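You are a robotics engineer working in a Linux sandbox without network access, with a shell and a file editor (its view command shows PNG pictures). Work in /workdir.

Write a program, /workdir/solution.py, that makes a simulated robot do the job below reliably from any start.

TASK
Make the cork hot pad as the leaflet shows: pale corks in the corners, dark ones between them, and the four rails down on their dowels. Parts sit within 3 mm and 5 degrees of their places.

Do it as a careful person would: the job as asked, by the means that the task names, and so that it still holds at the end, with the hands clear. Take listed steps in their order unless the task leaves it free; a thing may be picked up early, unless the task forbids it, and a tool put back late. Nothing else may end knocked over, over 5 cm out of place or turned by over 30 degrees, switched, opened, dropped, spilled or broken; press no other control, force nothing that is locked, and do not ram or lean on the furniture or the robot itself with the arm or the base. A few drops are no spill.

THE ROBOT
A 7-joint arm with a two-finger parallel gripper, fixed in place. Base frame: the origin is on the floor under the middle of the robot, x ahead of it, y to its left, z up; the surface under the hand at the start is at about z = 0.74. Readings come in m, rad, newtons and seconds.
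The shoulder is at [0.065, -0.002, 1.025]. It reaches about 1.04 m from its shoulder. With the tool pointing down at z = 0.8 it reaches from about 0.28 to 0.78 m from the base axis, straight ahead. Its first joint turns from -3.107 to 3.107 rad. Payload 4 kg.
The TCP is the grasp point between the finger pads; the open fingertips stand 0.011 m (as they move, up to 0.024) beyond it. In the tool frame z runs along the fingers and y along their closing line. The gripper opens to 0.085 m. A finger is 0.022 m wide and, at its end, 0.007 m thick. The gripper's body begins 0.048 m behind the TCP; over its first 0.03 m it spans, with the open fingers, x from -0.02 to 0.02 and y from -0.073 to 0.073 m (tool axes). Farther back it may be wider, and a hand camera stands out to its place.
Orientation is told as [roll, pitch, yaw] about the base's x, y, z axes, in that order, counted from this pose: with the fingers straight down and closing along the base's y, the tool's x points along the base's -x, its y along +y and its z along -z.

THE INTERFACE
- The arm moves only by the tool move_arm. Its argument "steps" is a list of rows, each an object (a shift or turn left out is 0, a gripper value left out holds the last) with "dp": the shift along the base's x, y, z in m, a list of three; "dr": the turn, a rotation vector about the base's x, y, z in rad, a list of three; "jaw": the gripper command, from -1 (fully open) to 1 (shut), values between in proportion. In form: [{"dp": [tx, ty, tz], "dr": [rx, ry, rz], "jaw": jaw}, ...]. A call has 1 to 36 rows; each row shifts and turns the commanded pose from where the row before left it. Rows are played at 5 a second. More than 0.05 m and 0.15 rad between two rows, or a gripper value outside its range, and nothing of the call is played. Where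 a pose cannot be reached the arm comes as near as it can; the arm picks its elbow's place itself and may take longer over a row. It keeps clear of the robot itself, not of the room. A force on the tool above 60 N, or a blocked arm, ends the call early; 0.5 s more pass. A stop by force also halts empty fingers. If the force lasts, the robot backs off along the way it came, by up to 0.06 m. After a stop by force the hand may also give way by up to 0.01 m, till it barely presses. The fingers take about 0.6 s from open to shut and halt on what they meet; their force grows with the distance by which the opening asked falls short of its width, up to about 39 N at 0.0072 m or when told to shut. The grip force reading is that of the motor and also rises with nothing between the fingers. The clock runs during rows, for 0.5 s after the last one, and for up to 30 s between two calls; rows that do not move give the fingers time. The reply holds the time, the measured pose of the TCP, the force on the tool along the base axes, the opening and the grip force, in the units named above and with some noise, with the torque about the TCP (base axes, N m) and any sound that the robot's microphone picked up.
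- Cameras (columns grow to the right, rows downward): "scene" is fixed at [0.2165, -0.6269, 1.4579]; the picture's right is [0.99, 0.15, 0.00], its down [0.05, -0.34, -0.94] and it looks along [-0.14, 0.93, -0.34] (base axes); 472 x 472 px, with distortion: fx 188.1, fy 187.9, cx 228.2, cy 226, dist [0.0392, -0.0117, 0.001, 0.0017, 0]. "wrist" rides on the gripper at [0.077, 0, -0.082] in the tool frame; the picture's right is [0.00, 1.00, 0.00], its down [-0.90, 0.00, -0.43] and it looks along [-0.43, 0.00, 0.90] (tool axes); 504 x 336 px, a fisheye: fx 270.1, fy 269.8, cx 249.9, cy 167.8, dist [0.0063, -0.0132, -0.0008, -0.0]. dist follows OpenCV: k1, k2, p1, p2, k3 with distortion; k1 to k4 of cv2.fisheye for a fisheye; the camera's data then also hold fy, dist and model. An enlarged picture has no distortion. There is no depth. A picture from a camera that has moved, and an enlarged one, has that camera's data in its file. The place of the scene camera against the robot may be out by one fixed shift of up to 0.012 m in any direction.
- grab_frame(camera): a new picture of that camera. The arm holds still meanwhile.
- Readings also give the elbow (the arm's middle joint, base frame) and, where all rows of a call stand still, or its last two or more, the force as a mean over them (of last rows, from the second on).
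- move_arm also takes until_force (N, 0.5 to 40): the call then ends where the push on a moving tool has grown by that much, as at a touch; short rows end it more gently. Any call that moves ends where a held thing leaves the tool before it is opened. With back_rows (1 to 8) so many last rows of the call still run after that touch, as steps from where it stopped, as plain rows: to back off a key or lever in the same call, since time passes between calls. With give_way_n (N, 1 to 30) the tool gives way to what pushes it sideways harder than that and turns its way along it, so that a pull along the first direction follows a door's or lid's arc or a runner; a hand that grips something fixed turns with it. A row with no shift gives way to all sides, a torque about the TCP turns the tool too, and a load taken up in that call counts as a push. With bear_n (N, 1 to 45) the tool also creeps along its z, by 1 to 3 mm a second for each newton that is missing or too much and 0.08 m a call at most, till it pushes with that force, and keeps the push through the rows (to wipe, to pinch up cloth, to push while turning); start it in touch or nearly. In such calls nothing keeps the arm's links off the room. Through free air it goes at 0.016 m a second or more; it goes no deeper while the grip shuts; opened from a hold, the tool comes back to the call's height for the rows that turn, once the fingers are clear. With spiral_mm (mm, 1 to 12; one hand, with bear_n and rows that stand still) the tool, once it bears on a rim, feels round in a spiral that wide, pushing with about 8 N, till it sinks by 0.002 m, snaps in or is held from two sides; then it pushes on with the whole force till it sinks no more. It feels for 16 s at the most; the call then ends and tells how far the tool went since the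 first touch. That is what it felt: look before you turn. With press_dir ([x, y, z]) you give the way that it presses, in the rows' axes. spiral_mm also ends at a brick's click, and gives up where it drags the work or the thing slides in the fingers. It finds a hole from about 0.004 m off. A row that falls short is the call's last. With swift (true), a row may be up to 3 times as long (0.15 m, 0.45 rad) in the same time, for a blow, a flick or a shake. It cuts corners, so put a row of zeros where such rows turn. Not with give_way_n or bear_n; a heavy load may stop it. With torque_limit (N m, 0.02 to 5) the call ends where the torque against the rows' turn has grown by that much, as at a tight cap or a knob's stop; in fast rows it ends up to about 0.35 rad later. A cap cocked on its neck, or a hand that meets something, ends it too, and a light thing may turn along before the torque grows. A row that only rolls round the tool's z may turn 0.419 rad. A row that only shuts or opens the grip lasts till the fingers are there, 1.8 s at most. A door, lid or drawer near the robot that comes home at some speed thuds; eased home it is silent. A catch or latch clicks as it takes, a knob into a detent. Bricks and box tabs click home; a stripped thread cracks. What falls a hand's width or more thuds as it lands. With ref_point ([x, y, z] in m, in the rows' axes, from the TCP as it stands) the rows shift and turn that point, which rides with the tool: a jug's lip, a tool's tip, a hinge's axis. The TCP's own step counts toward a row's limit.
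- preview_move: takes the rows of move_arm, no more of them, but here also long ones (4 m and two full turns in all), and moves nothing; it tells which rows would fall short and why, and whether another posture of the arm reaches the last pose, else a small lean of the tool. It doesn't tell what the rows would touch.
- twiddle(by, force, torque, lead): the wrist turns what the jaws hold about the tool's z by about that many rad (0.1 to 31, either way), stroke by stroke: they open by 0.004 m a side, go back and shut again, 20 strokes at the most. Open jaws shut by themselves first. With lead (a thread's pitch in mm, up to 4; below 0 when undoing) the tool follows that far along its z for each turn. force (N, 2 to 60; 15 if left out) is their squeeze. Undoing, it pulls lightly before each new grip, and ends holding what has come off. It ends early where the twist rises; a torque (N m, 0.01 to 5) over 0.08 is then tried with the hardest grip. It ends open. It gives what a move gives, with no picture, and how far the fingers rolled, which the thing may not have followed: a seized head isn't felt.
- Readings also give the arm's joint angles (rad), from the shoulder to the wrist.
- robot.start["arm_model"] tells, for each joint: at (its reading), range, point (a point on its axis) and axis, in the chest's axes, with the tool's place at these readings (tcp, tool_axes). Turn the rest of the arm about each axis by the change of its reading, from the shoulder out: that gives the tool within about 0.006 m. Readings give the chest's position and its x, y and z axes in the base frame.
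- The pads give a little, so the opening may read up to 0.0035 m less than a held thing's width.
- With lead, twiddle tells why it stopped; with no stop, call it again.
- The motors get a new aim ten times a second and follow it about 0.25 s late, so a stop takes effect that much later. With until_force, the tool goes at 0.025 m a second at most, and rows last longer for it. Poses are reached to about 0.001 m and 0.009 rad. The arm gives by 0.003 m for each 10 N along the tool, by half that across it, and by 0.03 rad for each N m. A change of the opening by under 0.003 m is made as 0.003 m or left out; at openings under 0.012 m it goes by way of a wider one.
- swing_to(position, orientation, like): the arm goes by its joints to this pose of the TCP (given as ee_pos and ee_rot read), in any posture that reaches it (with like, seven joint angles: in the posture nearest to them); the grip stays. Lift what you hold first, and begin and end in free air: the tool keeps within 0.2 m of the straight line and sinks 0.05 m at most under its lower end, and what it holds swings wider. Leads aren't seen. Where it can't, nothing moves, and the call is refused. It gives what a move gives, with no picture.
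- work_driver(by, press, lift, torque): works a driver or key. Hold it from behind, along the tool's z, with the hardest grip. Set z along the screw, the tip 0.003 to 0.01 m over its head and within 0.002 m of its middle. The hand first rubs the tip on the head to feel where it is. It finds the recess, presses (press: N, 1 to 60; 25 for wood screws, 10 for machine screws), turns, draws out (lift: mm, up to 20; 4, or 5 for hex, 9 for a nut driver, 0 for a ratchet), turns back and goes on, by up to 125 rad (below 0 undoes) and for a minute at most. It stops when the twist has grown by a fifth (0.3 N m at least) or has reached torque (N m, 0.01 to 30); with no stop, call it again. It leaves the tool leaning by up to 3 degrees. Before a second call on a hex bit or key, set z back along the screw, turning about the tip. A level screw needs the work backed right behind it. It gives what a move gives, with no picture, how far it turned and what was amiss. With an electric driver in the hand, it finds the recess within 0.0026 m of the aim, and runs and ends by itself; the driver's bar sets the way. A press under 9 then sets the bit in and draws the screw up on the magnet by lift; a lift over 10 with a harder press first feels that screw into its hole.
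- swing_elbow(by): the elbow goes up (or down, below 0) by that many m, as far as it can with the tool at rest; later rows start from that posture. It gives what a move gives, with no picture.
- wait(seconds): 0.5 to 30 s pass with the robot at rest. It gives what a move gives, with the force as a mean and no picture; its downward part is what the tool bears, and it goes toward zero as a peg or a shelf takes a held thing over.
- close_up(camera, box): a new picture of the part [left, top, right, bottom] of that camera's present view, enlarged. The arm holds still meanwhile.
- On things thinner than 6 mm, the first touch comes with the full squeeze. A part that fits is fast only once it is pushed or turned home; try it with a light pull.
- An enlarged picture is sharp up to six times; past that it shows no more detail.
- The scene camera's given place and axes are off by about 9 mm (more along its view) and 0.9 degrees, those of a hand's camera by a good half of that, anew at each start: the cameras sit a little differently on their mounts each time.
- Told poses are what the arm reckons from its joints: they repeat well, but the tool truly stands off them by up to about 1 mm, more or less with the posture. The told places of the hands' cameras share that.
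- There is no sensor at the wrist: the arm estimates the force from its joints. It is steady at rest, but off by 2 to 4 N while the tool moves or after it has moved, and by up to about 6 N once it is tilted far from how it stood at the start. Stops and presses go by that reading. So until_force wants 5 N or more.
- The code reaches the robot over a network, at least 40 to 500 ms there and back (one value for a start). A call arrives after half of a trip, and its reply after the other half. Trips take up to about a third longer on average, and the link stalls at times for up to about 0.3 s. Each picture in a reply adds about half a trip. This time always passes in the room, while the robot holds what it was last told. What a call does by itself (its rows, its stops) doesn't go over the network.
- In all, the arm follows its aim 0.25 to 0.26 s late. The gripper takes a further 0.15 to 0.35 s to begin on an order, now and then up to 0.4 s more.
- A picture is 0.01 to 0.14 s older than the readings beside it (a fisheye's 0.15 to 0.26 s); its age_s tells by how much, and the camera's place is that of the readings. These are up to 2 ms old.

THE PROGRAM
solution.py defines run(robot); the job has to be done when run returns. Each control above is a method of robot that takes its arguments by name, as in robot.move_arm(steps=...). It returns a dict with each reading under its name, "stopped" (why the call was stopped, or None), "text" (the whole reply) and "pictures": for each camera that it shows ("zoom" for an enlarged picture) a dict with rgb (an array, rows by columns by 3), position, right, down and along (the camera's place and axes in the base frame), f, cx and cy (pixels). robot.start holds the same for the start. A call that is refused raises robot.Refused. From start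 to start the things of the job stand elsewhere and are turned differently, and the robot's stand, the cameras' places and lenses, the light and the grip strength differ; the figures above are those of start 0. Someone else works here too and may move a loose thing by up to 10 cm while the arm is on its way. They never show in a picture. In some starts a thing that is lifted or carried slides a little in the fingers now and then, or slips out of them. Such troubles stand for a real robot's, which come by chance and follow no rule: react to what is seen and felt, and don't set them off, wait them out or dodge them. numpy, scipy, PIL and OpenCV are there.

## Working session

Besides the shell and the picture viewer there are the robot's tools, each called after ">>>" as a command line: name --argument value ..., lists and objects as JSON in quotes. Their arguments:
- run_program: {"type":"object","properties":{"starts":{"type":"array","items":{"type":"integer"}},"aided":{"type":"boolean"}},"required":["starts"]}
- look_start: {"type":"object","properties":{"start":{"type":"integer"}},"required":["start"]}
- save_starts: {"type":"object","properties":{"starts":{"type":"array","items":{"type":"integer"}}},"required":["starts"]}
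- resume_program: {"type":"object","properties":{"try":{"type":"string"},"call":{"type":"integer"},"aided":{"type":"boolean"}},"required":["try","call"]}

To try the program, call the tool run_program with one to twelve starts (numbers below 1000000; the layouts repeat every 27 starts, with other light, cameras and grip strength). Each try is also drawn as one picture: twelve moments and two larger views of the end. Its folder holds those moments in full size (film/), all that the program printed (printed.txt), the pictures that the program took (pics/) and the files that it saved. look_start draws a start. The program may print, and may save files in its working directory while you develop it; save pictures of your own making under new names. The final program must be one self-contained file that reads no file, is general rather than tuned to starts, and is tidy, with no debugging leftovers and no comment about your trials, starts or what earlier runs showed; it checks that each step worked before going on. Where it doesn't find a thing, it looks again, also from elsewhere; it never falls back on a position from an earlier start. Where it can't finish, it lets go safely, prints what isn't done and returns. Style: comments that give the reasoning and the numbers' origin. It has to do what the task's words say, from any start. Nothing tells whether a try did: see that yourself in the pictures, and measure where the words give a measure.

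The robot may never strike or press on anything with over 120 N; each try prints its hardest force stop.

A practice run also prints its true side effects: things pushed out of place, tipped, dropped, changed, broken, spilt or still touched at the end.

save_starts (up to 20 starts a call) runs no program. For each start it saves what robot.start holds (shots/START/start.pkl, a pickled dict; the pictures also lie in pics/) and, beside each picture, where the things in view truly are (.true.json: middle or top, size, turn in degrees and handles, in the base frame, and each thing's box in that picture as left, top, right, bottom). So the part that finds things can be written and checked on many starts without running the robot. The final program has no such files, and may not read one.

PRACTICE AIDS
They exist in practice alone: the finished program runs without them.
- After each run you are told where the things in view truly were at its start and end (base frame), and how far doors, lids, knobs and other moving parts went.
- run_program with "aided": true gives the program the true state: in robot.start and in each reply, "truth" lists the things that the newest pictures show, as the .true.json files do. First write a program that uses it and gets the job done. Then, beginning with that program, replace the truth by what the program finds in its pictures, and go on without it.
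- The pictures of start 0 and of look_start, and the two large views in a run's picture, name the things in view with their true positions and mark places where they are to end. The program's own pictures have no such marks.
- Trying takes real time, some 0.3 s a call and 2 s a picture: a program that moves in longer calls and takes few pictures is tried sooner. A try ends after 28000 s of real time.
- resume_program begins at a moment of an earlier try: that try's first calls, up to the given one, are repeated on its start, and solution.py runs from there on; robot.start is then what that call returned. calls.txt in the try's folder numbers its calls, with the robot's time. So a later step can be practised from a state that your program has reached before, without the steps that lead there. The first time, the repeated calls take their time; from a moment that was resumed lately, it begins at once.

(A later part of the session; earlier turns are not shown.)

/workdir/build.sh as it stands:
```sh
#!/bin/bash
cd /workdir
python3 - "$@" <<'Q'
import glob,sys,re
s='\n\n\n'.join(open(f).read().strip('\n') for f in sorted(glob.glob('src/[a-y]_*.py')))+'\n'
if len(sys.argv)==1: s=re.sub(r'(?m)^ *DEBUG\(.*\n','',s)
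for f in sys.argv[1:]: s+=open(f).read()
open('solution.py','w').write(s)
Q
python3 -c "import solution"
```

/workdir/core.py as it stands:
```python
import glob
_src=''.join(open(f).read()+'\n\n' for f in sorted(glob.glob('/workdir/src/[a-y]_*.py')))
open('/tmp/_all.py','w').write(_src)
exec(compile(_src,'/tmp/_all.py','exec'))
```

>>> run_program --starts '[127,128,129,130,131,132,133,134,135,136,137,138]'

```text
start 127: the program ran to its end; ended at 889 s after 546 calls; force stops 0; side effects: none; picture: runs/029_start127/film.png
truly, at the start (base frame, m): hot pad base middle [0.44, 0.359, 0.754], turned -45.0 degrees; frame rail middle [0.322, 0.272, 0.748], turned -54.0 degrees; frame rail middle [0.3, 0.198, 0.748], turned -57.0 degrees; frame rail middle [0.163, 0.612, 0.748], turned 42.0 degrees; frame rail middle [0.644, 0.084, 0.748], turned 65.0 degrees; pale wine cork middle [0.669, 0.294, 0.751], turned -70.0 degrees; pale wine cork middle [0.287, 0.43, 0.751], turned -105.0 degrees; pale wine cork middle [0.317, 0.613, 0.751], turned -7.0 degrees; pale wine cork middle [0.446, 0.099, 0.751], turned -29.0 degrees; pale wine cork middle [0.18, 0.358, 0.751], turned -39.0 degrees; pale wine cork middle [0.224, 0.508, 0.751], turned -35.0 degrees; pale wine cork middle [0.382, 0.57, 0.751], turned -41.0 degrees; pale wine cork middle [0.509, 0.216, 0.751], turned -55.0 degrees; dark wine cork middle [0.704, 0.216, 0.751], turned 127.0 degrees; dark wine cork middle [0.333, 0.487, 0.751], turned -9.0 degrees; dark wine cork middle [0.115, 0.445, 0.751], turned -74.0 degrees
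truly, at the end (base frame, m): hot pad base middle [0.44, 0.359, 0.754], turned -45.0 degrees; frame rail middle [0.384, 0.29, 0.758], turned -45.0 degrees; frame rail middle [0.496, 0.428, 0.758], turned -45.0 degrees; frame rail middle [0.371, 0.415, 0.758], turned 45.0 degrees; frame rail middle [0.509, 0.302, 0.758], turned 45.0 degrees; pale wine cork middle [0.522, 0.368, 0.761], turned -45.0 degrees; pale wine cork middle [0.449, 0.442, 0.761], turned -45.0 degrees; pale wine cork middle [0.504, 0.35, 0.761], turned -44.0 degrees; pale wine cork middle [0.357, 0.35, 0.761], turned -45.0 degrees; pale wine cork middle [0.375, 0.368, 0.761], turned -45.0 degrees; pale wine cork middle [0.43, 0.423, 0.761], turned -45.0 degrees; pale wine cork middle [0.431, 0.276, 0.761], turned -45.0 degrees; pale wine cork middle [0.449, 0.295, 0.761], turned -45.0 degrees; dark wine cork middle [0.485, 0.313, 0.761], turned 45.0 degrees; dark wine cork middle [0.413, 0.386, 0.761], turned 45.0 degrees; dark wine cork middle [0.467, 0.33, 0.761], turned -135.0 degrees
The hot pad is assembled.

start 128: the program ran to its end; ended at 931 s after 583 calls; force stops 0; side effects: none; picture: runs/029_start128/film.png
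truly, at the start (base frame, m): hot pad base middle [0.411, 0.397, 0.754], turned -38.0 degrees; frame rail middle [0.303, 0.291, 0.748], turned 135.0 degrees; frame rail middle [0.191, 0.286, 0.748], turned -43.0 degrees; frame rail middle [0.209, 0.722, 0.748], turned 63.0 degrees; frame rail middle [0.654, 0.134, 0.748], turned 15.0 degrees; pale wine cork middle [0.675, 0.303, 0.751], turned -17.0 degrees; pale wine cork middle [0.243, 0.459, 0.751], turned -70.0 degrees; pale wine cork middle [0.281, 0.648, 0.751], turned -61.0 degrees; pale wine cork middle [0.381, 0.102, 0.751], turned -46.0 degrees; pale wine cork middle [0.193, 0.511, 0.751], turned -41.0 degrees; pale wine cork middle [0.171, 0.43, 0.751], turned -34.0 degrees; pale wine cork middle [0.35, 0.575, 0.751], turned -46.0 degrees; pale wine cork middle [0.479, 0.225, 0.751], turned -45.0 degrees; dark wine cork middle [0.585, 0.214, 0.751], turned -145.0 degrees; dark wine cork middle [0.295, 0.493, 0.751], turned -12.0 degrees; dark wine cork middle [0.117, 0.572, 0.751], turned 71.0 degrees
truly, at the end (base frame, m): hot pad base middle [0.413, 0.395, 0.754], turned -37.0 degrees; frame rail middle [0.367, 0.319, 0.758], turned 143.0 degrees; frame rail middle [0.459, 0.471, 0.758], turned -37.0 degrees; frame rail middle [0.489, 0.349, 0.758], turned 53.0 degrees; frame rail middle [0.337, 0.441, 0.758], turned 53.0 degrees; pale wine cork middle [0.493, 0.415, 0.761], turned -37.0 degrees; pale wine cork middle [0.41, 0.477, 0.761], turned -37.0 degrees; pale wine cork middle [0.415, 0.312, 0.761], turned -37.0 degrees; pale wine cork middle [0.431, 0.332, 0.761], turned -37.0 degrees; pale wine cork middle [0.395, 0.457, 0.761], turned -37.0 degrees; pale wine cork middle [0.348, 0.395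, 0.761], turned -37.0 degrees; pale wine cork middle [0.478, 0.394, 0.761], turned -37.0 degrees; pale wine cork middle [0.333, 0.375, 0.761], turned -37.0 degrees; dark wine cork middle [0.434, 0.445, 0.761], turned -127.0 degrees; dark wine cork middle [0.382, 0.42, 0.761], turned 53.0 degrees; dark wine cork middle [0.444, 0.372, 0.761], turned 53.0 degrees
The hot pad is assembled.

start 129: the program ran to its end; ended at 1048 s after 684 calls; force stops 0; side effects: none; picture: runs/029_start129/film.png
truly, at the start (base frame, m): hot pad base middle [0.405, 0.411, 0.754], turned -34.0 degrees; frame rail middle [0.298, 0.301, 0.748], turned -51.0 degrees; frame rail middle [0.219, 0.301, 0.748], turned -39.0 degrees; frame rail middle [0.071, 0.573, 0.748], turned 74.0 degrees; frame rail middle [0.696, 0.17, 0.748], turned 42.0 degrees; pale wine cork middle [0.597, 0.205, 0.751], turned -63.0 degrees; pale wine cork middle [0.227, 0.481, 0.751], turned -34.0 degrees; pale wine cork middle [0.311, 0.662, 0.751], turned 125.0 degrees; pale wine cork middle [0.433, 0.095, 0.751], turned -143.0 degrees; pale wine cork middle [0.174, 0.536, 0.751], turned -42.0 degrees; pale wine cork middle [0.149, 0.413, 0.751], turned -36.0 degrees; pale wine cork middle [0.307, 0.551, 0.751], turned -44.0 degrees; pale wine cork middle [0.474, 0.216, 0.751], turned -61.0 degrees; dark wine cork middle [0.663, 0.247, 0.751], turned -61.0 degrees; dark wine cork middle [0.274, 0.512, 0.751], turned 123.0 degrees; dark wine cork middle [0.201, 0.426, 0.751], turned -35.0 degrees
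truly, at the end (base frame, m): hot pad base middle [0.406, 0.411, 0.754], turned -34.0 degrees; frame rail middle [0.364, 0.333, 0.758], turned -34.0 degrees; frame rail middle [0.448, 0.49, 0.758], turned -34.0 degrees; frame rail middle [0.484, 0.369, 0.758], turned -124.0 degrees; frame rail middle [0.327, 0.453, 0.758], turned 56.0 degrees; pale wine cork middle [0.471, 0.415, 0.761], turned -34.0 degrees; pale wine cork middle [0.399, 0.495, 0.761], turned -34.0 degrees; pale wine cork middle [0.412, 0.328, 0.761], turned 146.0 degrees; pale wine cork middle [0.428, 0.35, 0.761], turned 146.0 degrees; pale wine cork middle [0.326, 0.386, 0.761], turned -34.0 degrees; pale wine cork middle [0.34, 0.408, 0.761], turned -34.0 degrees; pale wine cork middle [0.384, 0.472, 0.761], turned -34.0 degrees; pale wine cork middle [0.485, 0.436, 0.761], turned -34.0 degrees; dark wine cork middle [0.438, 0.391, 0.761], turned -124.0 degrees; dark wine cork middle [0.374, 0.434, 0.761], turned 56.0 degrees; dark wine cork middle [0.353, 0.447, 0.761], turned -124.0 degrees
A rail has slipped out of the fingers.
A rail has slid in the fingers.
The hot pad is assembled.

start 130: the program ran to its end; ended at 1121 s after 582 calls; force stops 0; side effects: none; picture: runs/029_start130/film.png
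truly, at the start (base frame, m): hot pad base middle [0.418, 0.363, 0.754], turned -41.0 degrees; frame rail middle [0.337, 0.24, 0.748], turned -48.0 degrees; frame rail middle [0.265, 0.232, 0.748], turned -38.0 degrees; frame rail middle [0.122, 0.56, 0.748], turned 68.0 degrees; frame rail middle [0.62, 0.078, 0.748], turned 59.0 degrees; pale wine cork middle [0.63, 0.187, 0.751], turned -48.0 degrees; pale wine cork middle [0.253, 0.44, 0.751], turned -13.0 degrees; pale wine cork middle [0.324, 0.595, 0.751], turned -63.0 degrees; pale wine cork middle [0.537, 0.097, 0.751], turned 20.0 degrees; pale wine cork middle [0.204, 0.493, 0.751], turned -41.0 degrees; pale wine cork middle [0.233, 0.343, 0.751], turned -45.0 degrees; pale wine cork middle [0.356, 0.52, 0.751], turned -51.0 degrees; pale wine cork middle [0.499, 0.198, 0.751], turned -103.0 degrees; dark wine cork middle [0.66, 0.238, 0.751], turned -47.0 degrees; dark wine cork middle [0.314, 0.473, 0.751], turned -26.0 degrees; dark wine cork middle [0.193, 0.412, 0.751], turned 126.0 degrees
truly, at the end (base frame, m): hot pad base middle [0.419, 0.363, 0.754], turned -41.0 degrees; frame rail middle [0.368, 0.29, 0.758], turned -41.0 degrees; frame rail middle [0.469, 0.436, 0.758], turned -41.0 degrees; frame rail middle [0.491, 0.312, 0.758], turned 49.0 degrees; frame rail middle [0.346, 0.414, 0.758], turned 49.0 degrees; pale wine cork middle [0.417, 0.28, 0.761], turned -40.0 degrees; pale wine cork middle [0.405, 0.425, 0.761], turned -40.0 degrees; pale wine cork middle [0.484, 0.357, 0.761], turned -41.0 degrees; pale wine cork middle [0.433, 0.299, 0.761], turned -41.0 degrees; pale wine cork middle [0.338, 0.347, 0.761], turned -41.0 degrees; pale wine cork middle [0.354, 0.366,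 0.761], turned -40.0 degrees; pale wine cork middle [0.422, 0.445, 0.761], turned -41.0 degrees; pale wine cork middle [0.501, 0.377, 0.761], turned -41.0 degrees; dark wine cork middle [0.449, 0.338, 0.761], turned -131.0 degrees; dark wine cork middle [0.389, 0.388, 0.761], turned 50.0 degrees; dark wine cork middle [0.37, 0.406, 0.761], turned 49.0 degrees
A dark cork has slipped out of the fingers.
The hot pad is assembled.

start 131: the program ran to its end; ended at 1037 s after 578 calls; force stops 0; side effects: none; picture: runs/029_start131/film.png
truly, at the start (base frame, m): hot pad base middle [0.545, 0.476, 0.754], turned -48.0 degrees; frame rail middle [0.447, 0.375, 0.748], turned -40.0 degrees; frame rail middle [0.441, 0.293, 0.748], turned -59.0 degrees; frame rail middle [0.295, 0.681, 0.748], turned 50.0 degrees; frame rail middle [0.683, 0.161, 0.748], turned 38.0 degrees; pale wine cork middle [0.709, 0.313, 0.751], turned -175.0 degrees; pale wine cork middle [0.39, 0.533, 0.751], turned -73.0 degrees; pale wine cork middle [0.411, 0.693, 0.751], turned -4.0 degrees; pale wine cork middle [0.539, 0.149, 0.751], turned -55.0 degrees; pale wine cork middle [0.309, 0.611, 0.751], turned -22.0 degrees; pale wine cork middle [0.306, 0.375, 0.751], turned -44.0 degrees; pale wine cork middle [0.464, 0.603, 0.751], turned -43.0 degrees; pale wine cork middle [0.607, 0.302, 0.751], turned -60.0 degrees; dark wine cork middle [0.782, 0.38, 0.751], turned -66.0 degrees; dark wine cork middle [0.416, 0.59, 0.751], turned -37.0 degrees; dark wine cork middle [0.248, 0.44, 0.751], turned -48.0 degrees
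truly, at the end (base frame, m): hot pad base middle [0.503, 0.439, 0.754], turned -49.0 degrees; frame rail middle [0.443, 0.374, 0.758], turned -48.0 degrees; frame rail middle [0.564, 0.505, 0.758], turned -49.0 degrees; frame rail middle [0.569, 0.379, 0.758], turned 41.0 degrees; frame rail middle [0.438, 0.499, 0.758], turned 41.0 degrees; pale wine cork middle [0.566, 0.428, 0.761], turned 131.0 degrees; pale wine cork middle [0.499, 0.503, 0.761], turned -49.0 degrees; pale wine cork middle [0.49, 0.358, 0.761], turned -48.0 degrees; pale wine cork middle [0.51, 0.375, 0.761], turned -49.0 degrees; pale wine cork middle [0.42, 0.437, 0.761], turned -49.0 degrees; pale wine cork middle [0.44, 0.454, 0.761], turned -49.0 degrees; pale wine cork middle [0.518, 0.519, 0.761], turned -49.0 degrees; pale wine cork middle [0.584, 0.444, 0.761], turned -49.0 degrees; dark wine cork middle [0.531, 0.411, 0.761], turned -138.0 degrees; dark wine cork middle [0.478, 0.47, 0.761], turned 41.0 degrees; dark wine cork middle [0.548, 0.392, 0.761], turned 41.0 degrees
Drawing the base 59 mm nearer, to reach the seat of a rail.
Drawing the base 33 mm nearer, to reach the seat of a rail.
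The hot pad is assembled.

start 132: the program ran to its end; ended at 1035 s after 573 calls; force stops 0; side effects: none; picture: runs/029_start132/film.png
truly, at the start (base frame, m): hot pad base middle [0.5, 0.422, 0.754], turned -46.0 degrees; frame rail middle [0.382, 0.334, 0.748], turned -43.0 degrees; frame rail middle [0.345, 0.285, 0.748], turned -36.0 degrees; frame rail middle [0.264, 0.677, 0.748], turned 20.0 degrees; frame rail middle [0.728, 0.179, 0.748], turned 57.0 degrees; pale wine cork middle [0.682, 0.256, 0.751], turned -67.0 degrees; pale wine cork middle [0.319, 0.506, 0.751], turned -51.0 degrees; pale wine cork middle [0.397, 0.669, 0.751], turned -29.0 degrees; pale wine cork middle [0.506, 0.123, 0.751], turned -24.0 degrees; pale wine cork middle [0.287, 0.567, 0.751], turned -34.0 degrees; pale wine cork middle [0.288, 0.442, 0.751], turned -26.0 degrees; pale wine cork middle [0.486, 0.66, 0.751], turned 50.0 degrees; pale wine cork middle [0.584, 0.281, 0.751], turned -30.0 degrees; dark wine cork middle [0.725, 0.327, 0.751], turned -67.0 degrees; dark wine cork middle [0.45, 0.6, 0.751], turned -22.0 degrees; dark wine cork middle [0.212, 0.507, 0.751], turned -39.0 degrees
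truly, at the end (base frame, m): hot pad base middle [0.5, 0.422, 0.754], turned -46.0 degrees; frame rail middle [0.444, 0.354, 0.758], turned -46.0 degrees; frame rail middle [0.557, 0.491, 0.758], turned -46.0 degrees; frame rail middle [0.432, 0.479, 0.758], turned 44.0 degrees; frame rail middle [0.569, 0.366, 0.758], turned 44.0 degrees; pale wine cork middle [0.582, 0.43, 0.761], turned -46.0 degrees; pale wine cork middle [0.51, 0.505, 0.761], turned -46.0 degrees; pale wine cork middle [0.507, 0.359, 0.761], turned -46.0 degrees; pale wine cork middle [0.563, 0.412, 0.761], turned -46.0 degrees; pale wine cork middle [0.436, 0.433, 0.761], turned -45.0 degrees; pale wine cork middle [0.491, 0.486, 0.761], turned -46.0 degrees; pale wine cork middle [0.49, 0.34, 0.761], turned 134.0 degrees; pale wine cork middle [0.417, 0.414, 0.761], turned -46.0 degrees; dark wine cork middle [0.527, 0.395, 0.761], turned -136.0 degrees; dark wine cork middle [0.456, 0.468, 0.761], turned 44.0 degrees; dark wine cork middle [0.528, 0.468, 0.761], turned 44.0 degrees
A dark cork has slipped out of the fingers.
The hot pad is assembled.

start 133: the program ran to its end; ended at 1110 s after 574 calls; force stops 0; side effects: none; picture: runs/029_start133/film.png
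truly, at the start (base frame, m): hot pad base middle [0.561, 0.392, 0.754], turned -46.0 degrees; frame rail middle [0.448, 0.285, 0.748], turned -46.0 degrees; frame rail middle [0.317, 0.335, 0.748], turned -45.0 degrees; frame rail middle [0.322, 0.69, 0.748], turned 51.0 degrees; frame rail middle [0.788, 0.144, 0.748], turned 48.0 degrees; pale wine cork middle [0.736, 0.204, 0.751], turned -77.0 degrees; pale wine cork middle [0.381, 0.485, 0.751], turned -70.0 degrees; pale wine cork middle [0.387, 0.629, 0.751], turned -37.0 degrees; pale wine cork middle [0.518, 0.141, 0.751], turned -27.0 degrees; pale wine cork middle [0.326, 0.532, 0.751], turned -37.0 degrees; pale wine cork middle [0.335, 0.439, 0.751], turned -7.0 degrees; pale wine cork middle [0.522, 0.551, 0.751], turned -55.0 degrees; pale wine cork middle [0.619, 0.224, 0.751], turned -40.0 degrees; dark wine cork middle [0.782, 0.26, 0.751], turned -71.0 degrees; dark wine cork middle [0.478, 0.511, 0.751], turned -33.0 degrees; dark wine cork middle [0.219, 0.455, 0.751], turned 56.0 degrees
truly, at the end (base frame, m): hot pad base middle [0.553, 0.386, 0.754], turned -46.0 degrees; frame rail middle [0.611, 0.454, 0.758], turned -46.0 degrees; frame rail middle [0.497, 0.318, 0.758], turned -46.0 degrees; frame rail middle [0.299, 0.709, 0.749], turned 51.0 degrees; frame rail middle [0.485, 0.443, 0.758], turned 44.0 degrees; pale wine cork middle [0.618, 0.376, 0.761], turned -46.0 degrees; pale wine cork middle [0.564, 0.469, 0.761], turned -46.0 degrees; pale wine cork middle [0.543, 0.304, 0.761], turned -45.0 degrees; pale wine cork middle [0.562, 0.322, 0.761], turned -45.0 degrees; pale wine cork middle [0.47, 0.379, 0.761], turned -46.0 degrees; pale wine cork middle [0.49, 0.396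, 0.761], turned -47.0 degrees; pale wine cork middle [0.545, 0.45, 0.761], turned -46.0 degrees; pale wine cork middle [0.636, 0.394, 0.761], turned -46.0 degrees; dark wine cork middle [0.6, 0.34, 0.761], turned -136.0 degrees; dark wine cork middle [0.527, 0.413, 0.761], turned 44.0 degrees; dark wine cork middle [0.581, 0.359, 0.761], turned 44.0 degrees
A grip on a pale cork has missed.
A rail has slid in the fingers.
Drawing the base 15 mm nearer, to reach the seat of a rail.
Drawing the base 5 mm nearer, to reach the seat of a rail.
A rail has slid in the fingers.
A rail has slipped out of the fingers.
Not finished: no rail could be found and taken. Still missing: 1 x rail

start 134: the program ran to its end; ended at 1087 s after 595 calls; force stops 0; side effects: none; picture: runs/029_start134/film.png
truly, at the start (base frame, m): hot pad base middle [0.537, 0.331, 0.754], turned -48.0 degrees; frame rail middle [0.427, 0.227, 0.748], turned -42.0 degrees; frame rail middle [0.33, 0.23, 0.748], turned -55.0 degrees; frame rail middle [0.311, 0.568, 0.748], turned 31.0 degrees; frame rail middle [0.714, 0.041, 0.748], turned 48.0 degrees; pale wine cork middle [0.723, 0.153, 0.751], turned -42.0 degrees; pale wine cork middle [0.367, 0.393, 0.751], turned -65.0 degrees; pale wine cork middle [0.414, 0.567, 0.751], turned -52.0 degrees; pale wine cork middle [0.502, 0.108, 0.751], turned -33.0 degrees; pale wine cork middle [0.325, 0.467, 0.751], turned -16.0 degrees; pale wine cork middle [0.342, 0.324, 0.751], turned -22.0 degrees; pale wine cork middle [0.499, 0.517, 0.751], turned -43.0 degrees; pale wine cork middle [0.606, 0.178, 0.751], turned -49.0 degrees; dark wine cork middle [0.783, 0.206, 0.751], turned -91.0 degrees; dark wine cork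 middle [0.407, 0.432, 0.751], turned -62.0 degrees; dark wine cork middle [0.273, 0.371, 0.751], turned -14.0 degrees
truly, at the end (base frame, m): hot pad base middle [0.534, 0.33, 0.754], turned -48.0 degrees; frame rail middle [0.475, 0.264, 0.758], turned -48.0 degrees; frame rail middle [0.468, 0.39, 0.758], turned -138.0 degrees; frame rail middle [0.594, 0.397, 0.758], turned -48.0 degrees; frame rail middle [0.601, 0.271, 0.758], turned 42.0 degrees; pale wine cork middle [0.618, 0.336, 0.761], turned -48.0 degrees; pale wine cork middle [0.547, 0.412, 0.761], turned -48.0 degrees; pale wine cork middle [0.527, 0.395, 0.761], turned -48.0 degrees; pale wine cork middle [0.597, 0.318, 0.761], turned -48.0 degrees; pale wine cork middle [0.52, 0.249, 0.761], turned -48.0 degrees; pale wine cork middle [0.471, 0.343, 0.761], turned -48.0 degrees; pale wine cork middle [0.54, 0.266, 0.761], turned -48.0 degrees; pale wine cork middle [0.451, 0.326, 0.761], turned -48.0 degrees; dark wine cork middle [0.561, 0.302, 0.761], turned -138.0 degrees; dark wine cork middle [0.508, 0.359, 0.761], turned -138.0 degrees; dark wine cork middle [0.565, 0.375, 0.761], turned 42.0 degrees
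The hot pad is assembled.

start 135: the program ran to its end; ended at 776 s after 425 calls; force stops 0; side effects: none; picture: runs/029_start135/film.png
truly, at the start (base frame, m): hot pad base middle [0.487, 0.484, 0.754], turned -46.0 degrees; frame rail middle [0.386, 0.347, 0.748], turned -42.0 degrees; frame rail middle [0.348, 0.308, 0.748], turned 146.0 degrees; frame rail middle [0.174, 0.683, 0.748], turned 68.0 degrees; frame rail middle [0.638, 0.128, 0.748], turned -137.0 degrees; pale wine cork middle [0.648, 0.285, 0.751], turned -95.0 degrees; pale wine cork middle [0.3, 0.545, 0.751], turned -101.0 degrees; pale wine cork middle [0.369, 0.728, 0.751], turned 72.0 degrees; pale wine cork middle [0.442, 0.213, 0.751], turned -20.0 degrees; pale wine cork middle [0.27, 0.601, 0.751], turned -29.0 degrees; pale wine cork middle [0.219, 0.444, 0.751], turned -65.0 degrees; pale wine cork middle [0.382, 0.655, 0.751], turned -44.0 degrees; pale wine cork middle [0.53, 0.297, 0.751], turned -52.0 degrees; dark wine cork middle [0.674, 0.356, 0.751], turned -45.0 degrees; dark wine cork middle [0.363, 0.572, 0.751], turned 138.0 degrees; dark wine cork middle [0.228, 0.566, 0.751], turned -10.0 degrees
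truly, at the end (base frame, m): hot pad base middle [0.488, 0.484, 0.754], turned -46.0 degrees; frame rail middle [0.43, 0.417, 0.758], turned -46.0 degrees; frame rail middle [0.348, 0.308, 0.748], turned 146.0 degrees; frame rail middle [0.174, 0.683, 0.748], turned 68.0 degrees; frame rail middle [0.638, 0.128, 0.748], turned -137.0 degrees; pale wine cork middle [0.552, 0.474, 0.761], turned -46.0 degrees; pale wine cork middle [0.479, 0.548, 0.761], turned -46.0 degrees; pale wine cork middle [0.478, 0.402, 0.761], turned 134.0 degrees; pale wine cork middle [0.496, 0.42, 0.761], turned -46.0 degrees; pale wine cork middle [0.423, 0.494, 0.761], turned -46.0 degrees; pale wine cork middle [0.405, 0.476, 0.761], turned -46.0 degrees; pale wine cork middle [0.497, 0.566, 0.761], turned -46.0 degrees; pale wine cork middle [0.57, 0.491, 0.761], turned -46.0 degrees; dark wine cork middle [0.535, 0.512, 0.761], turned 44.0 degrees; dark wine cork middle [0.461, 0.512, 0.761], turned -136.0 degrees; dark wine cork middle [0.516, 0.457, 0.761], turned 44.0 degrees
Not finished: the base could not be brought into reach. Still missing: 3 x rail

start 136: the program ran to its end; ended at 1129 s after 612 calls; force stops 0; side effects: none; picture: runs/029_start136/film.png
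truly, at the start (base frame, m): hot pad base middle [0.448, 0.522, 0.754], turned -48.0 degrees; frame rail middle [0.328, 0.41, 0.748], turned -48.0 degrees; frame rail middle [0.356, 0.313, 0.748], turned -46.0 degrees; frame rail middle [0.188, 0.738, 0.748], turned 18.0 degrees; frame rail middle [0.723, 0.297, 0.748], turned 39.0 degrees; pale wine cork middle [0.623, 0.459, 0.751], turned 133.0 degrees; pale wine cork middle [0.276, 0.581, 0.751], turned -67.0 degrees; pale wine cork middle [0.403, 0.754, 0.751], turned -47.0 degrees; pale wine cork middle [0.474, 0.22, 0.751], turned -86.0 degrees; pale wine cork middle [0.211, 0.618, 0.751], turned -58.0 degrees; pale wine cork middle [0.193, 0.496, 0.751], turned -46.0 degrees; pale wine cork middle [0.364, 0.702, 0.751], turned -53.0 degrees; pale wine cork middle [0.506, 0.339, 0.751], turned -58.0 degrees; dark wine cork middle [0.681, 0.405, 0.751], turned -21.0 degrees; dark wine cork middle [0.245, 0.529, 0.751], turned -35.0 degrees; dark wine cork middle [0.118, 0.572, 0.751], turned -85.0 degrees
truly, at the end (base frame, m): hot pad base middle [0.426, 0.503, 0.754], turned -48.0 degrees; frame rail middle [0.367, 0.437, 0.758], turned -48.0 degrees; frame rail middle [0.485, 0.57, 0.758], turned -48.0 degrees; frame rail middle [0.492, 0.444, 0.758], turned 42.0 degrees; frame rail middle [0.36, 0.563, 0.758], turned 42.0 degrees; pale wine cork middle [0.508, 0.51, 0.761], turned 133.0 degrees; pale wine cork middle [0.438, 0.585, 0.761], turned -48.0 degrees; pale wine cork middle [0.413, 0.422, 0.761], turned -48.0 degrees; pale wine cork middle [0.49, 0.492, 0.761], turned -48.0 degrees; pale wine cork middle [0.419, 0.568, 0.761], turned -48.0 degrees; pale wine cork middle [0.362, 0.516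, 0.761], turned -48.0 degrees; pale wine cork middle [0.432, 0.439, 0.761], turned -47.0 degrees; pale wine cork middle [0.344, 0.499, 0.761], turned -48.0 degrees; dark wine cork middle [0.471, 0.456, 0.761], turned 43.0 degrees; dark wine cork middle [0.399, 0.532, 0.761], turned 42.0 degrees; dark wine cork middle [0.453, 0.476, 0.761], turned -137.0 degrees
A pale cork has slipped out of the fingers.
Drawing the base 29 mm nearer, to reach the seat of a rail.
Drawing the base 5 mm nearer, to reach the seat of a rail.
A rail has slid in the fingers.
The hot pad is assembled.

start 137: the program ran to its end; ended at 880 s after 567 calls; force stops 0; side effects: none; picture: runs/029_start137/film.png
truly, at the start (base frame, m): hot pad base middle [0.517, 0.451, 0.754], turned -42.0 degrees; frame rail middle [0.418, 0.328, 0.748], turned -38.0 degrees; frame rail middle [0.341, 0.31, 0.748], turned -49.0 degrees; frame rail middle [0.277, 0.728, 0.748], turned 45.0 degrees; frame rail middle [0.72, 0.173, 0.748], turned 36.0 degrees; pale wine cork middle [0.662, 0.23, 0.751], turned -41.0 degrees; pale wine cork middle [0.348, 0.5, 0.751], turned -29.0 degrees; pale wine cork middle [0.411, 0.645, 0.751], turned -146.0 degrees; pale wine cork middle [0.557, 0.115, 0.751], turned -31.0 degrees; pale wine cork middle [0.215, 0.472, 0.751], turned -51.0 degrees; pale wine cork middle [0.3, 0.468, 0.751], turned -16.0 degrees; pale wine cork middle [0.472, 0.62, 0.751], turned 1.0 degrees; pale wine cork middle [0.576, 0.272, 0.751], turned -56.0 degrees; dark wine cork middle [0.75, 0.309, 0.751], turned -34.0 degrees; dark wine cork middle [0.393, 0.537, 0.751], turned -35.0 degrees; dark wine cork middle [0.234, 0.396, 0.751], turned -44.0 degrees
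truly, at the end (base frame, m): hot pad base middle [0.507, 0.439, 0.754], turned -42.0 degrees; frame rail middle [0.454, 0.368, 0.758], turned -42.0 degrees; frame rail middle [0.559, 0.511, 0.758], turned -42.0 degrees; frame rail middle [0.578, 0.387, 0.758], turned 48.0 degrees; frame rail middle [0.435, 0.491, 0.758], turned 48.0 degrees; pale wine cork middle [0.587, 0.453, 0.761], turned -42.0 degrees; pale wine cork middle [0.512, 0.52, 0.761], turned -42.0 degrees; pale wine cork middle [0.503, 0.356, 0.761], turned 138.0 degrees; pale wine cork middle [0.571, 0.432, 0.761], turned -42.0 degrees; pale wine cork middle [0.425, 0.427, 0.761], turned -42.0 degrees; pale wine cork middle [0.496, 0.502, 0.761], turned -42.0 degrees; pale wine cork middle [0.52, 0.375, 0.761], turned -42.0 degrees; pale wine cork middle [0.443, 0.445, 0.761], turned -43.0 degrees; dark wine cork middle [0.537, 0.414, 0.761], turned 48.0 degrees; dark wine cork middle [0.479, 0.466, 0.761], turned 47.0 degrees; dark wine cork middle [0.463, 0.411, 0.761], turned -132.0 degrees
Drawing the base 19 mm nearer, to reach the seat of a rail.
The hot pad is assembled.

start 138: the program ran to its end; ended at 832 s after 550 calls; force stops 0; side effects: none; picture: runs/029_start138/film.png
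truly, at the start (base frame, m): hot pad base middle [0.431, 0.426, 0.754], turned -43.0 degrees; frame rail middle [0.302, 0.344, 0.748], turned -46.0 degrees; frame rail middle [0.333, 0.23, 0.748], turned -50.0 degrees; frame rail middle [0.217, 0.679, 0.748], turned -122.0 degrees; frame rail middle [0.712, 0.201, 0.748], turned 51.0 degrees; pale wine cork middle [0.58, 0.289, 0.751], turned -136.0 degrees; pale wine cork middle [0.272, 0.494, 0.751], turned -42.0 degrees; pale wine cork middle [0.318, 0.668, 0.751], turned -36.0 degrees; pale wine cork middle [0.51, 0.174, 0.751], turned 112.0 degrees; pale wine cork middle [0.221, 0.546, 0.751], turned -43.0 degrees; pale wine cork middle [0.205, 0.38, 0.751], turned -46.0 degrees; pale wine cork middle [0.391, 0.613, 0.751], turned -75.0 degrees; pale wine cork middle [0.491, 0.275, 0.751], turned -43.0 degrees; dark wine cork middle [0.631, 0.221, 0.751], turned -61.0 degrees; dark wine cork middle [0.299, 0.536, 0.751], turned -29.0 degrees; dark wine cork middle [0.198, 0.509, 0.751], turned -38.0 degrees
truly, at the end (base frame, m): hot pad base middle [0.432, 0.424, 0.754], turned -43.0 degrees; frame rail middle [0.379, 0.353, 0.758], turned -43.0 degrees; frame rail middle [0.361, 0.478, 0.758], turned -133.0 degrees; frame rail middle [0.486, 0.495, 0.758], turned -43.0 degrees; frame rail middle [0.503, 0.371, 0.758], turned 47.0 degrees; pale wine cork middle [0.498, 0.417, 0.761], turned 137.0 degrees; pale wine cork middle [0.421, 0.488, 0.761], turned -43.0 degrees; pale wine cork middle [0.426, 0.341, 0.761], turned -42.0 degrees; pale wine cork middle [0.444, 0.361, 0.761], turned 137.0 degrees; pale wine cork middle [0.35, 0.412, 0.761], turned -43.0 degrees; pale wine cork middle [0.368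, 0.431, 0.761], turned -43.0 degrees; pale wine cork middle [0.438, 0.507, 0.761], turned -44.0 degrees; pale wine cork middle [0.514, 0.436, 0.761], turned -43.0 degrees; dark wine cork middle [0.461, 0.398, 0.761], turned -134.0 degrees; dark wine cork middle [0.404, 0.452, 0.761], turned 47.0 degrees; dark wine cork middle [0.385, 0.468, 0.761], turned 47.0 degrees
A pale cork has slipped out of the fingers.
The hot pad is assembled.
```

```bash
cd /workdir && cat lv.py | cut -c1-220; cat t24.py | cut -c1-200; ls runs/029_start133/pics | grep png | tail -22 | tr '\n' ' '; ls runs/029_start135/pics | grep png | tail -5 | tr '\n' ' '; cat runs/029_start135/pics/001_wrist.json | cut -c1-600
```

```text
import builtins
builtins.DEBUG=lambda *a: None
builtins.mm=lambda v: np.round(np.asarray(v)*1e3,1).tolist()
from core import *
import pickle,time
np.set_printoptions(precision=2,suppress=True,linewidth=200)
class Log:
    def __init__(s,run):
        s.L=pickle.load(open(glob.glob(f'runs/{run}*')[0]+'/log.pkl','rb'))
        s.first=[e for e in s.L if 'mount' in e][0]; s.mount=s.first['mount']; s.base=Pose(*s.first['base'])
        s.pics={e['n']:e for e in s.L if e['tag']=='pic'}
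    def state(s,n):
        es=[e for e in s.L if 'mount' in e and e['n']<=n]; return es[-1] if es else s.first
    def bench(s,n):
        e=s.state(n); b=Bench(None,None); b.mount=s.mount; b.base=Pose(*e['base'])
        b.seated=[Part(k,Pose(p,R)) for k,p,R in e['seated']]; b.loose=[Part(k,Pose(p,R)) for k,p,R in e['loose']]; return b
    def view(s,n):
        V=View(s.pics[n]['pic'],s.state(n).get('camera_at',CAMERA_AT),s.state(n)['mount'],s.pics[n]['opening'] or s.state(n)['opening']); V.raw=s.pics[n]['pic']['rgb']; return V
def draw(V,sc,items,clear=None,gamma=.75):
    im=cv2.resize((255*(V.raw[...,::-1]/255.)**gamma).astype(np.uint8),None,fx=sc,fy=sc,interpolation=cv2.INTER_CUBIC)
    if clear is not None: m=cv2.resize(clear,None,fx=sc,fy=sc,interpolation=0)==0; im[m]=im[m]*.75+[40,0,0]
    for U,c in items:
        for u in (U.reshape(-1,2)+.5)*sc-.5:
            if abs(u).max()<3000: cv2.circle(im,(int(u[0]*16),int(u[1]*16)),16,c,-1,cv2.LINE_AA,4)
    return im
def tile(ims,cols,name='v/m.png'):
    while len(ims)%cols: ims.append(ims[0]*0)
    cv2.imwrite(name,np.vstack([np.hstack(ims[i:i+cols]) for i in range(0,len(ims),cols)]))
def full_bench(L,n,start):
    b=L.bench(n); e=L.state(n)
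    class R: pass
    R.start=pickle.load(open(f'shots/{start%27}/start.pkl','rb')); b.arm=Arm(R)
    b.obstacles=[(Shape.block(*2*h),Pose(p,R)) for h,p,R in e.get('obstacles',[])]; b.borders=[Pose(*x) for x in e['borders']]; b.camera_places=[e['camera_at']]
    b.seated=[s for s in SEATS if any(np.allclose(s.pose.p,p) for k,p,R_ in e['seated'])]
    return b
from lv import *
import sys
ims=[]
for a in sys.argv[3:]:
    run,n=a.split(':'); L=Log(run); n=min(k for k in L.pics if k>=int(n)); V=L.view(n)
    ims.append(cv2.putText(draw(V,float(sys.argv[2]),[]),f'{run} {n}',(3,14),0,.5,(0,255,255)))
tile(ims,int(sys.argv[1]))
580_wrist.png 582_wrist.png 584_wrist.png 592_wrist.png 594_wrist.png 596_wrist.png 598_wrist.png 600_wrist.png 602_wrist.png 604_wrist.png 606_wrist.png 608_wrist.png 610_wrist.png 612_wrist.png 615_wrist.png 617_wrist.png 619_wrist.png 621_wrist.png 623_wrist.png 625_wrist.png 627_wrist.png 629_wrist.png 465_wrist.png 467_wrist.png 469_wrist.png 471_wrist.png 473_wrist.png {"position": [0.1481, 0.4011, 1.0812], "right": [0.0007, 1.0, -0.0022], "down": [0.903, 0.0003, 0.4297], "along": [0.4297, -0.0023, -0.903], "f": 270.1, "cx": 249.9, "cy": 167.8, "fy": 269.8, "dist": [0.0063, -0.0132, -0.0008, -0.0], "model": "fisheye", "age_s": 0.202}
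```

View /workdir/runs/029_start133/film.png

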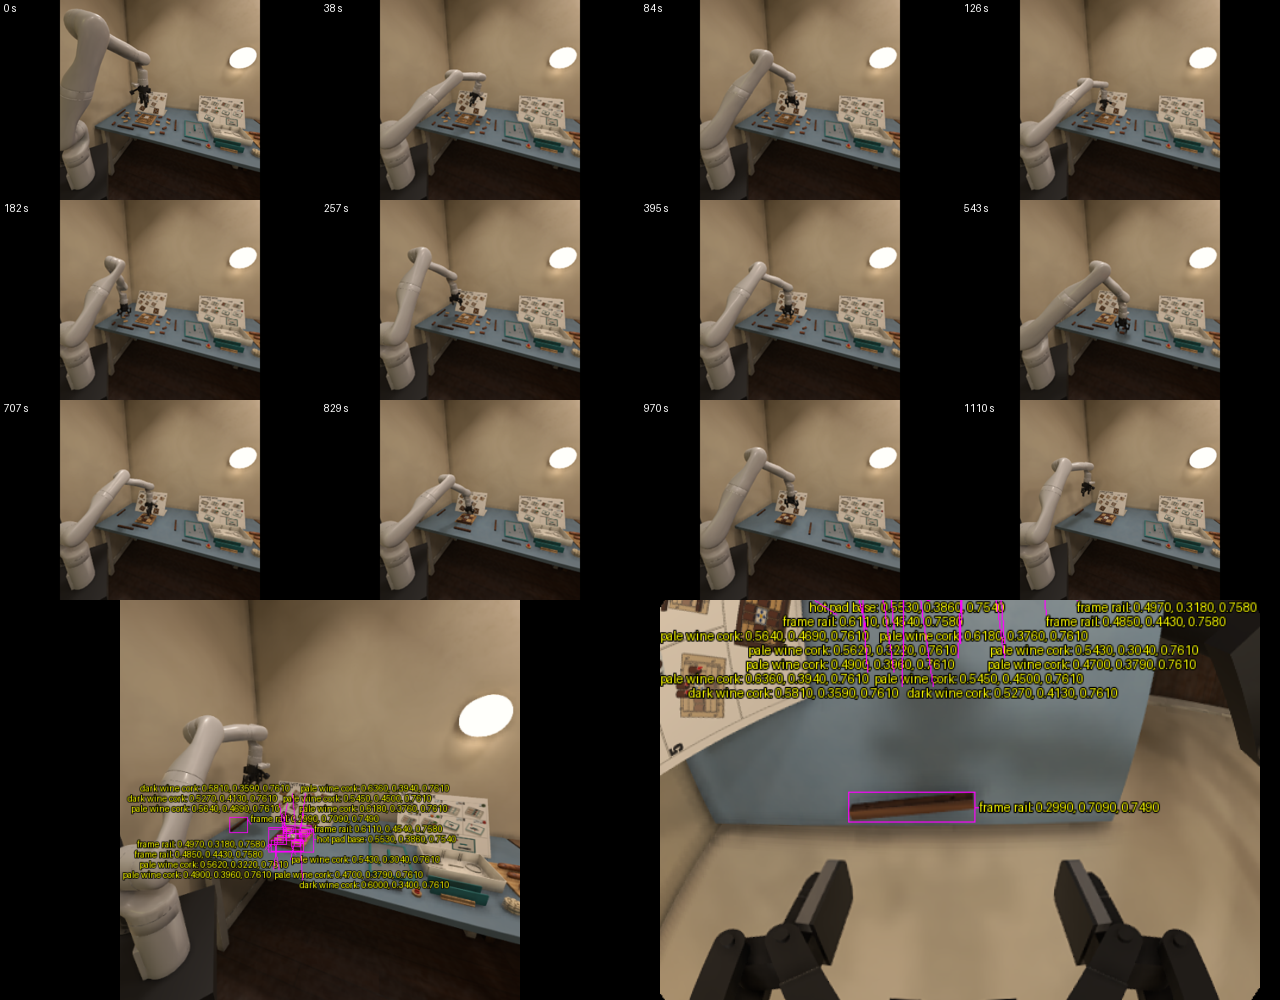

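```bash
cd /workdir && ./build.sh dbg.py && echo built
```

```text
built
```

>>> run_program --starts '[133,135]'

```text
start 133: the program ran to its end; ended at 1181 s after 619 calls; force stops 0; side effects: none; picture: runs/030_start133/film.png
truly, at the start (base frame, m): hot pad base middle [0.561, 0.392, 0.754], turned -46.0 degrees; frame rail middle [0.448, 0.285, 0.748], turned -46.0 degrees; frame rail middle [0.317, 0.335, 0.748], turned -45.0 degrees; frame rail middle [0.322, 0.69, 0.748], turned 51.0 degrees; frame rail middle [0.788, 0.144, 0.748], turned 48.0 degrees; pale wine cork middle [0.736, 0.204, 0.751], turned -77.0 degrees; pale wine cork middle [0.381, 0.485, 0.751], turned -70.0 degrees; pale wine cork middle [0.387, 0.629, 0.751], turned -37.0 degrees; pale wine cork middle [0.518, 0.141, 0.751], turned -27.0 degrees; pale wine cork middle [0.326, 0.532, 0.751], turned -37.0 degrees; pale wine cork middle [0.335, 0.439, 0.751], turned -7.0 degrees; pale wine cork middle [0.522, 0.551, 0.751], turned -55.0 degrees; pale wine cork middle [0.619, 0.224, 0.751], turned -40.0 degrees; dark wine cork middle [0.782, 0.26, 0.751], turned -71.0 degrees; dark wine cork middle [0.478, 0.511, 0.751], turned -33.0 degrees; dark wine cork middle [0.219, 0.455, 0.751], turned 56.0 degrees
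truly, at the end (base frame, m): hot pad base middle [0.553, 0.385, 0.754], turned -46.0 degrees; frame rail middle [0.496, 0.317, 0.758], turned -46.0 degrees; frame rail middle [0.61, 0.454, 0.758], turned -45.0 degrees; frame rail middle [0.622, 0.328, 0.758], turned 45.0 degrees; frame rail middle [0.485, 0.442, 0.758], turned 45.0 degrees; pale wine cork middle [0.635, 0.394, 0.761], turned -45.0 degrees; pale wine cork middle [0.545, 0.45, 0.761], turned -46.0 degrees; pale wine cork middle [0.562, 0.322, 0.761], turned -46.0 degrees; pale wine cork middle [0.544, 0.302, 0.761], turned -45.0 degrees; pale wine cork middle [0.616, 0.377, 0.761], turned -45.0 degrees; pale wine cork middle [0.488, 0.395, 0.761], turned -46.0 degrees; pale wine cork middle [0.563, 0.467, 0.761], turned -46.0 degrees; pale wine cork middle [0.47, 0.377, 0.761], turned -46.0 degrees; dark wine cork middle [0.6, 0.339, 0.761], turned -136.0 degrees; dark wine cork middle [0.527, 0.413, 0.761], turned 44.0 degrees; dark wine cork middle [0.581, 0.359, 0.761], turned 44.0 degrees
A pale cork has slipped out of the fingers.
Drawing the base 13 mm nearer, to reach the seat of a rail.
Drawing the base 5 mm nearer, to reach the seat of a rail.
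The hot pad is assembled.

start 135: the program ran to its end; ended at 1070 s after 589 calls; force stops 0; side effects: none; picture: runs/030_start135/film.png
truly, at the start (base frame, m): hot pad base middle [0.487, 0.484, 0.754], turned -46.0 degrees; frame rail middle [0.386, 0.347, 0.748], turned -42.0 degrees; frame rail middle [0.348, 0.308, 0.748], turned 146.0 degrees; frame rail middle [0.174, 0.683, 0.748], turned 68.0 degrees; frame rail middle [0.638, 0.128, 0.748], turned -137.0 degrees; pale wine cork middle [0.648, 0.285, 0.751], turned -95.0 degrees; pale wine cork middle [0.3, 0.545, 0.751], turned -101.0 degrees; pale wine cork middle [0.369, 0.728, 0.751], turned 72.0 degrees; pale wine cork middle [0.442, 0.213, 0.751], turned -20.0 degrees; pale wine cork middle [0.27, 0.601, 0.751], turned -29.0 degrees; pale wine cork middle [0.219, 0.444, 0.751], turned -65.0 degrees; pale wine cork middle [0.382, 0.655, 0.751], turned -44.0 degrees; pale wine cork middle [0.53, 0.297, 0.751], turned -52.0 degrees; dark wine cork middle [0.674, 0.356, 0.751], turned -45.0 degrees; dark wine cork middle [0.363, 0.572, 0.751], turned 138.0 degrees; dark wine cork middle [0.228, 0.566, 0.751], turned -10.0 degrees
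truly, at the end (base frame, m): hot pad base middle [0.464, 0.472, 0.754], turned -46.0 degrees; frame rail middle [0.406, 0.405, 0.758], turned -47.0 degrees; frame rail middle [0.522, 0.54, 0.758], turned 133.0 degrees; frame rail middle [0.532, 0.414, 0.758], turned 44.0 degrees; frame rail middle [0.397, 0.53, 0.758], turned -136.0 degrees; pale wine cork middle [0.528, 0.46, 0.761], turned -47.0 degrees; pale wine cork middle [0.456, 0.536, 0.761], turned -47.0 degrees; pale wine cork middle [0.453, 0.389, 0.761], turned 133.0 degrees; pale wine cork middle [0.472, 0.407, 0.761], turned -46.0 degrees; pale wine cork middle [0.4, 0.483, 0.761], turned -46.0 degrees; pale wine cork middle [0.381, 0.465, 0.761], turned -46.0 degrees; pale wine cork middle [0.475, 0.553, 0.761], turned -47.0 degrees; pale wine cork middle [0.547, 0.478, 0.761], turned -46.0 degrees; dark wine cork middle [0.511, 0.498, 0.761], turned 43.0 degrees; dark wine cork middle [0.438, 0.502, 0.761], turned -136.0 degrees; dark wine cork middle [0.491, 0.444, 0.761], turned 43.0 degrees
The hot pad is assembled.
```

```bash
cd /workdir && cat core.py | cut -c1-200; grep -E "drawn|surveyed" runs/030_start135/log.txt runs/030_start133/log.txt runs/02[58]*/log.txt | grep drawn | cut -c1-130; grep surveyed runs/030_start135/log.txt | cut -c1-400; ls runs/029_start135/pics | grep png | head -24 | tr '\n' ' '; head -42 runs/029_start135/calls.txt | awk '{print $1 substr($4,1,2)}' | tr '\n' ' '
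```

```text
import glob
_src=''.join(open(f).read()+'\n\n' for f in sorted(glob.glob('/workdir/src/[a-y]_*.py')))
open('/tmp/_all.py','w').write(_src)
exec(compile(_src,'/tmp/_all.py','exec'))
runs/030_start133/log.txt:427 t829.1 drawn (0.013, 0.33) [0.5, 105.6, 79.4] 50.4
runs/030_start133/log.txt:438 t846.7 drawn (0.005, 0.28) [0.6, 107.9, 80.2] 50.4
runs/025_start108/log.txt:406 t670.5 drawn (0.024, 0.27) [0.1, 107.7, 80.9] 50.4
runs/025_start110/log.txt:410 t750.5 drawn (0.023, 0.18) [-0.3, 109.0, 80.6] 50.0
runs/025_start110/log.txt:421 t767.1 drawn (0.005, 0.09) [-0.2, 111.8, 81.6] 50.0
runs/025_start115/log.txt:399 t662.7 drawn (0.039, 0.29) [0.2, 109.7, 80.7] 50.0
runs/025_start115/log.txt:410 t677.9 drawn (0.017, 0.14) [0.5, 109.9, 81.5] 50.0
runs/028_start114/log.txt:394 t683.9 drawn (0.057, 0.25) [0.7, 108.9, 79.9] 50.4
runs/028_start123/log.txt:422 t691.1 drawn (0.019, 0.14) [0.8, 109.2, 81.4] 49.9
runs/028_start123/log.txt:433 t705.6 drawn (0.005, 0.09) [0.6, 111.2, 80.8] 49.9
runs/028_start125/log.txt:413 t630.4 drawn (0.005, 0.26) [0.2, 107.9, 81.0] 50.3
60 t111.7 surveyed [76.9, 0.1, -81.6] [0.2, 0.5, 0.2] [2.1, 4.0, -0.8, -7.5, 2.7, 7.3] [463.9, 472.4, 740.0] ['d', 'd', 'd', 'd', 'd', 'd', 'd', 'd', 'p', 'p', 'p', 'p', 'p', 'p', 'p', 'p', 'r', 'r', 'r', 'r'] [[-422.5, 0.2], [-0.1, -262.9]]
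000_scene.png 000_wrist.png 001_wrist.png 004_wrist.png 007_wrist.png 009_wrist.png 012_wrist.png 014_wrist.png 016_wrist.png 020_wrist.png 023_wrist.png 026_wrist.png 028_wrist.png 031_wrist.png 033_wrist.png 036_wrist.png 038_wrist.png 041_wrist.png 043_wrist.png 051_wrist.png 054_wrist.png 056_wrist.png 064_wrist.png 077_wrist.png 1gr 2sw 3mo 4gr 5mo 6gr 7mo 8gr 9mo 10gr 11mo 12gr 13mo 14gr 15mo 16gr 17mo 18sw 19gr 20mo 21gr 22mo 23gr 24mo 25gr 26mo 27gr 28mo 29gr 30mo 31gr 32mo 33gr 34mo 35gr 36mo 37mo 38mo 39mo 40mo 41gr 42mo 
```

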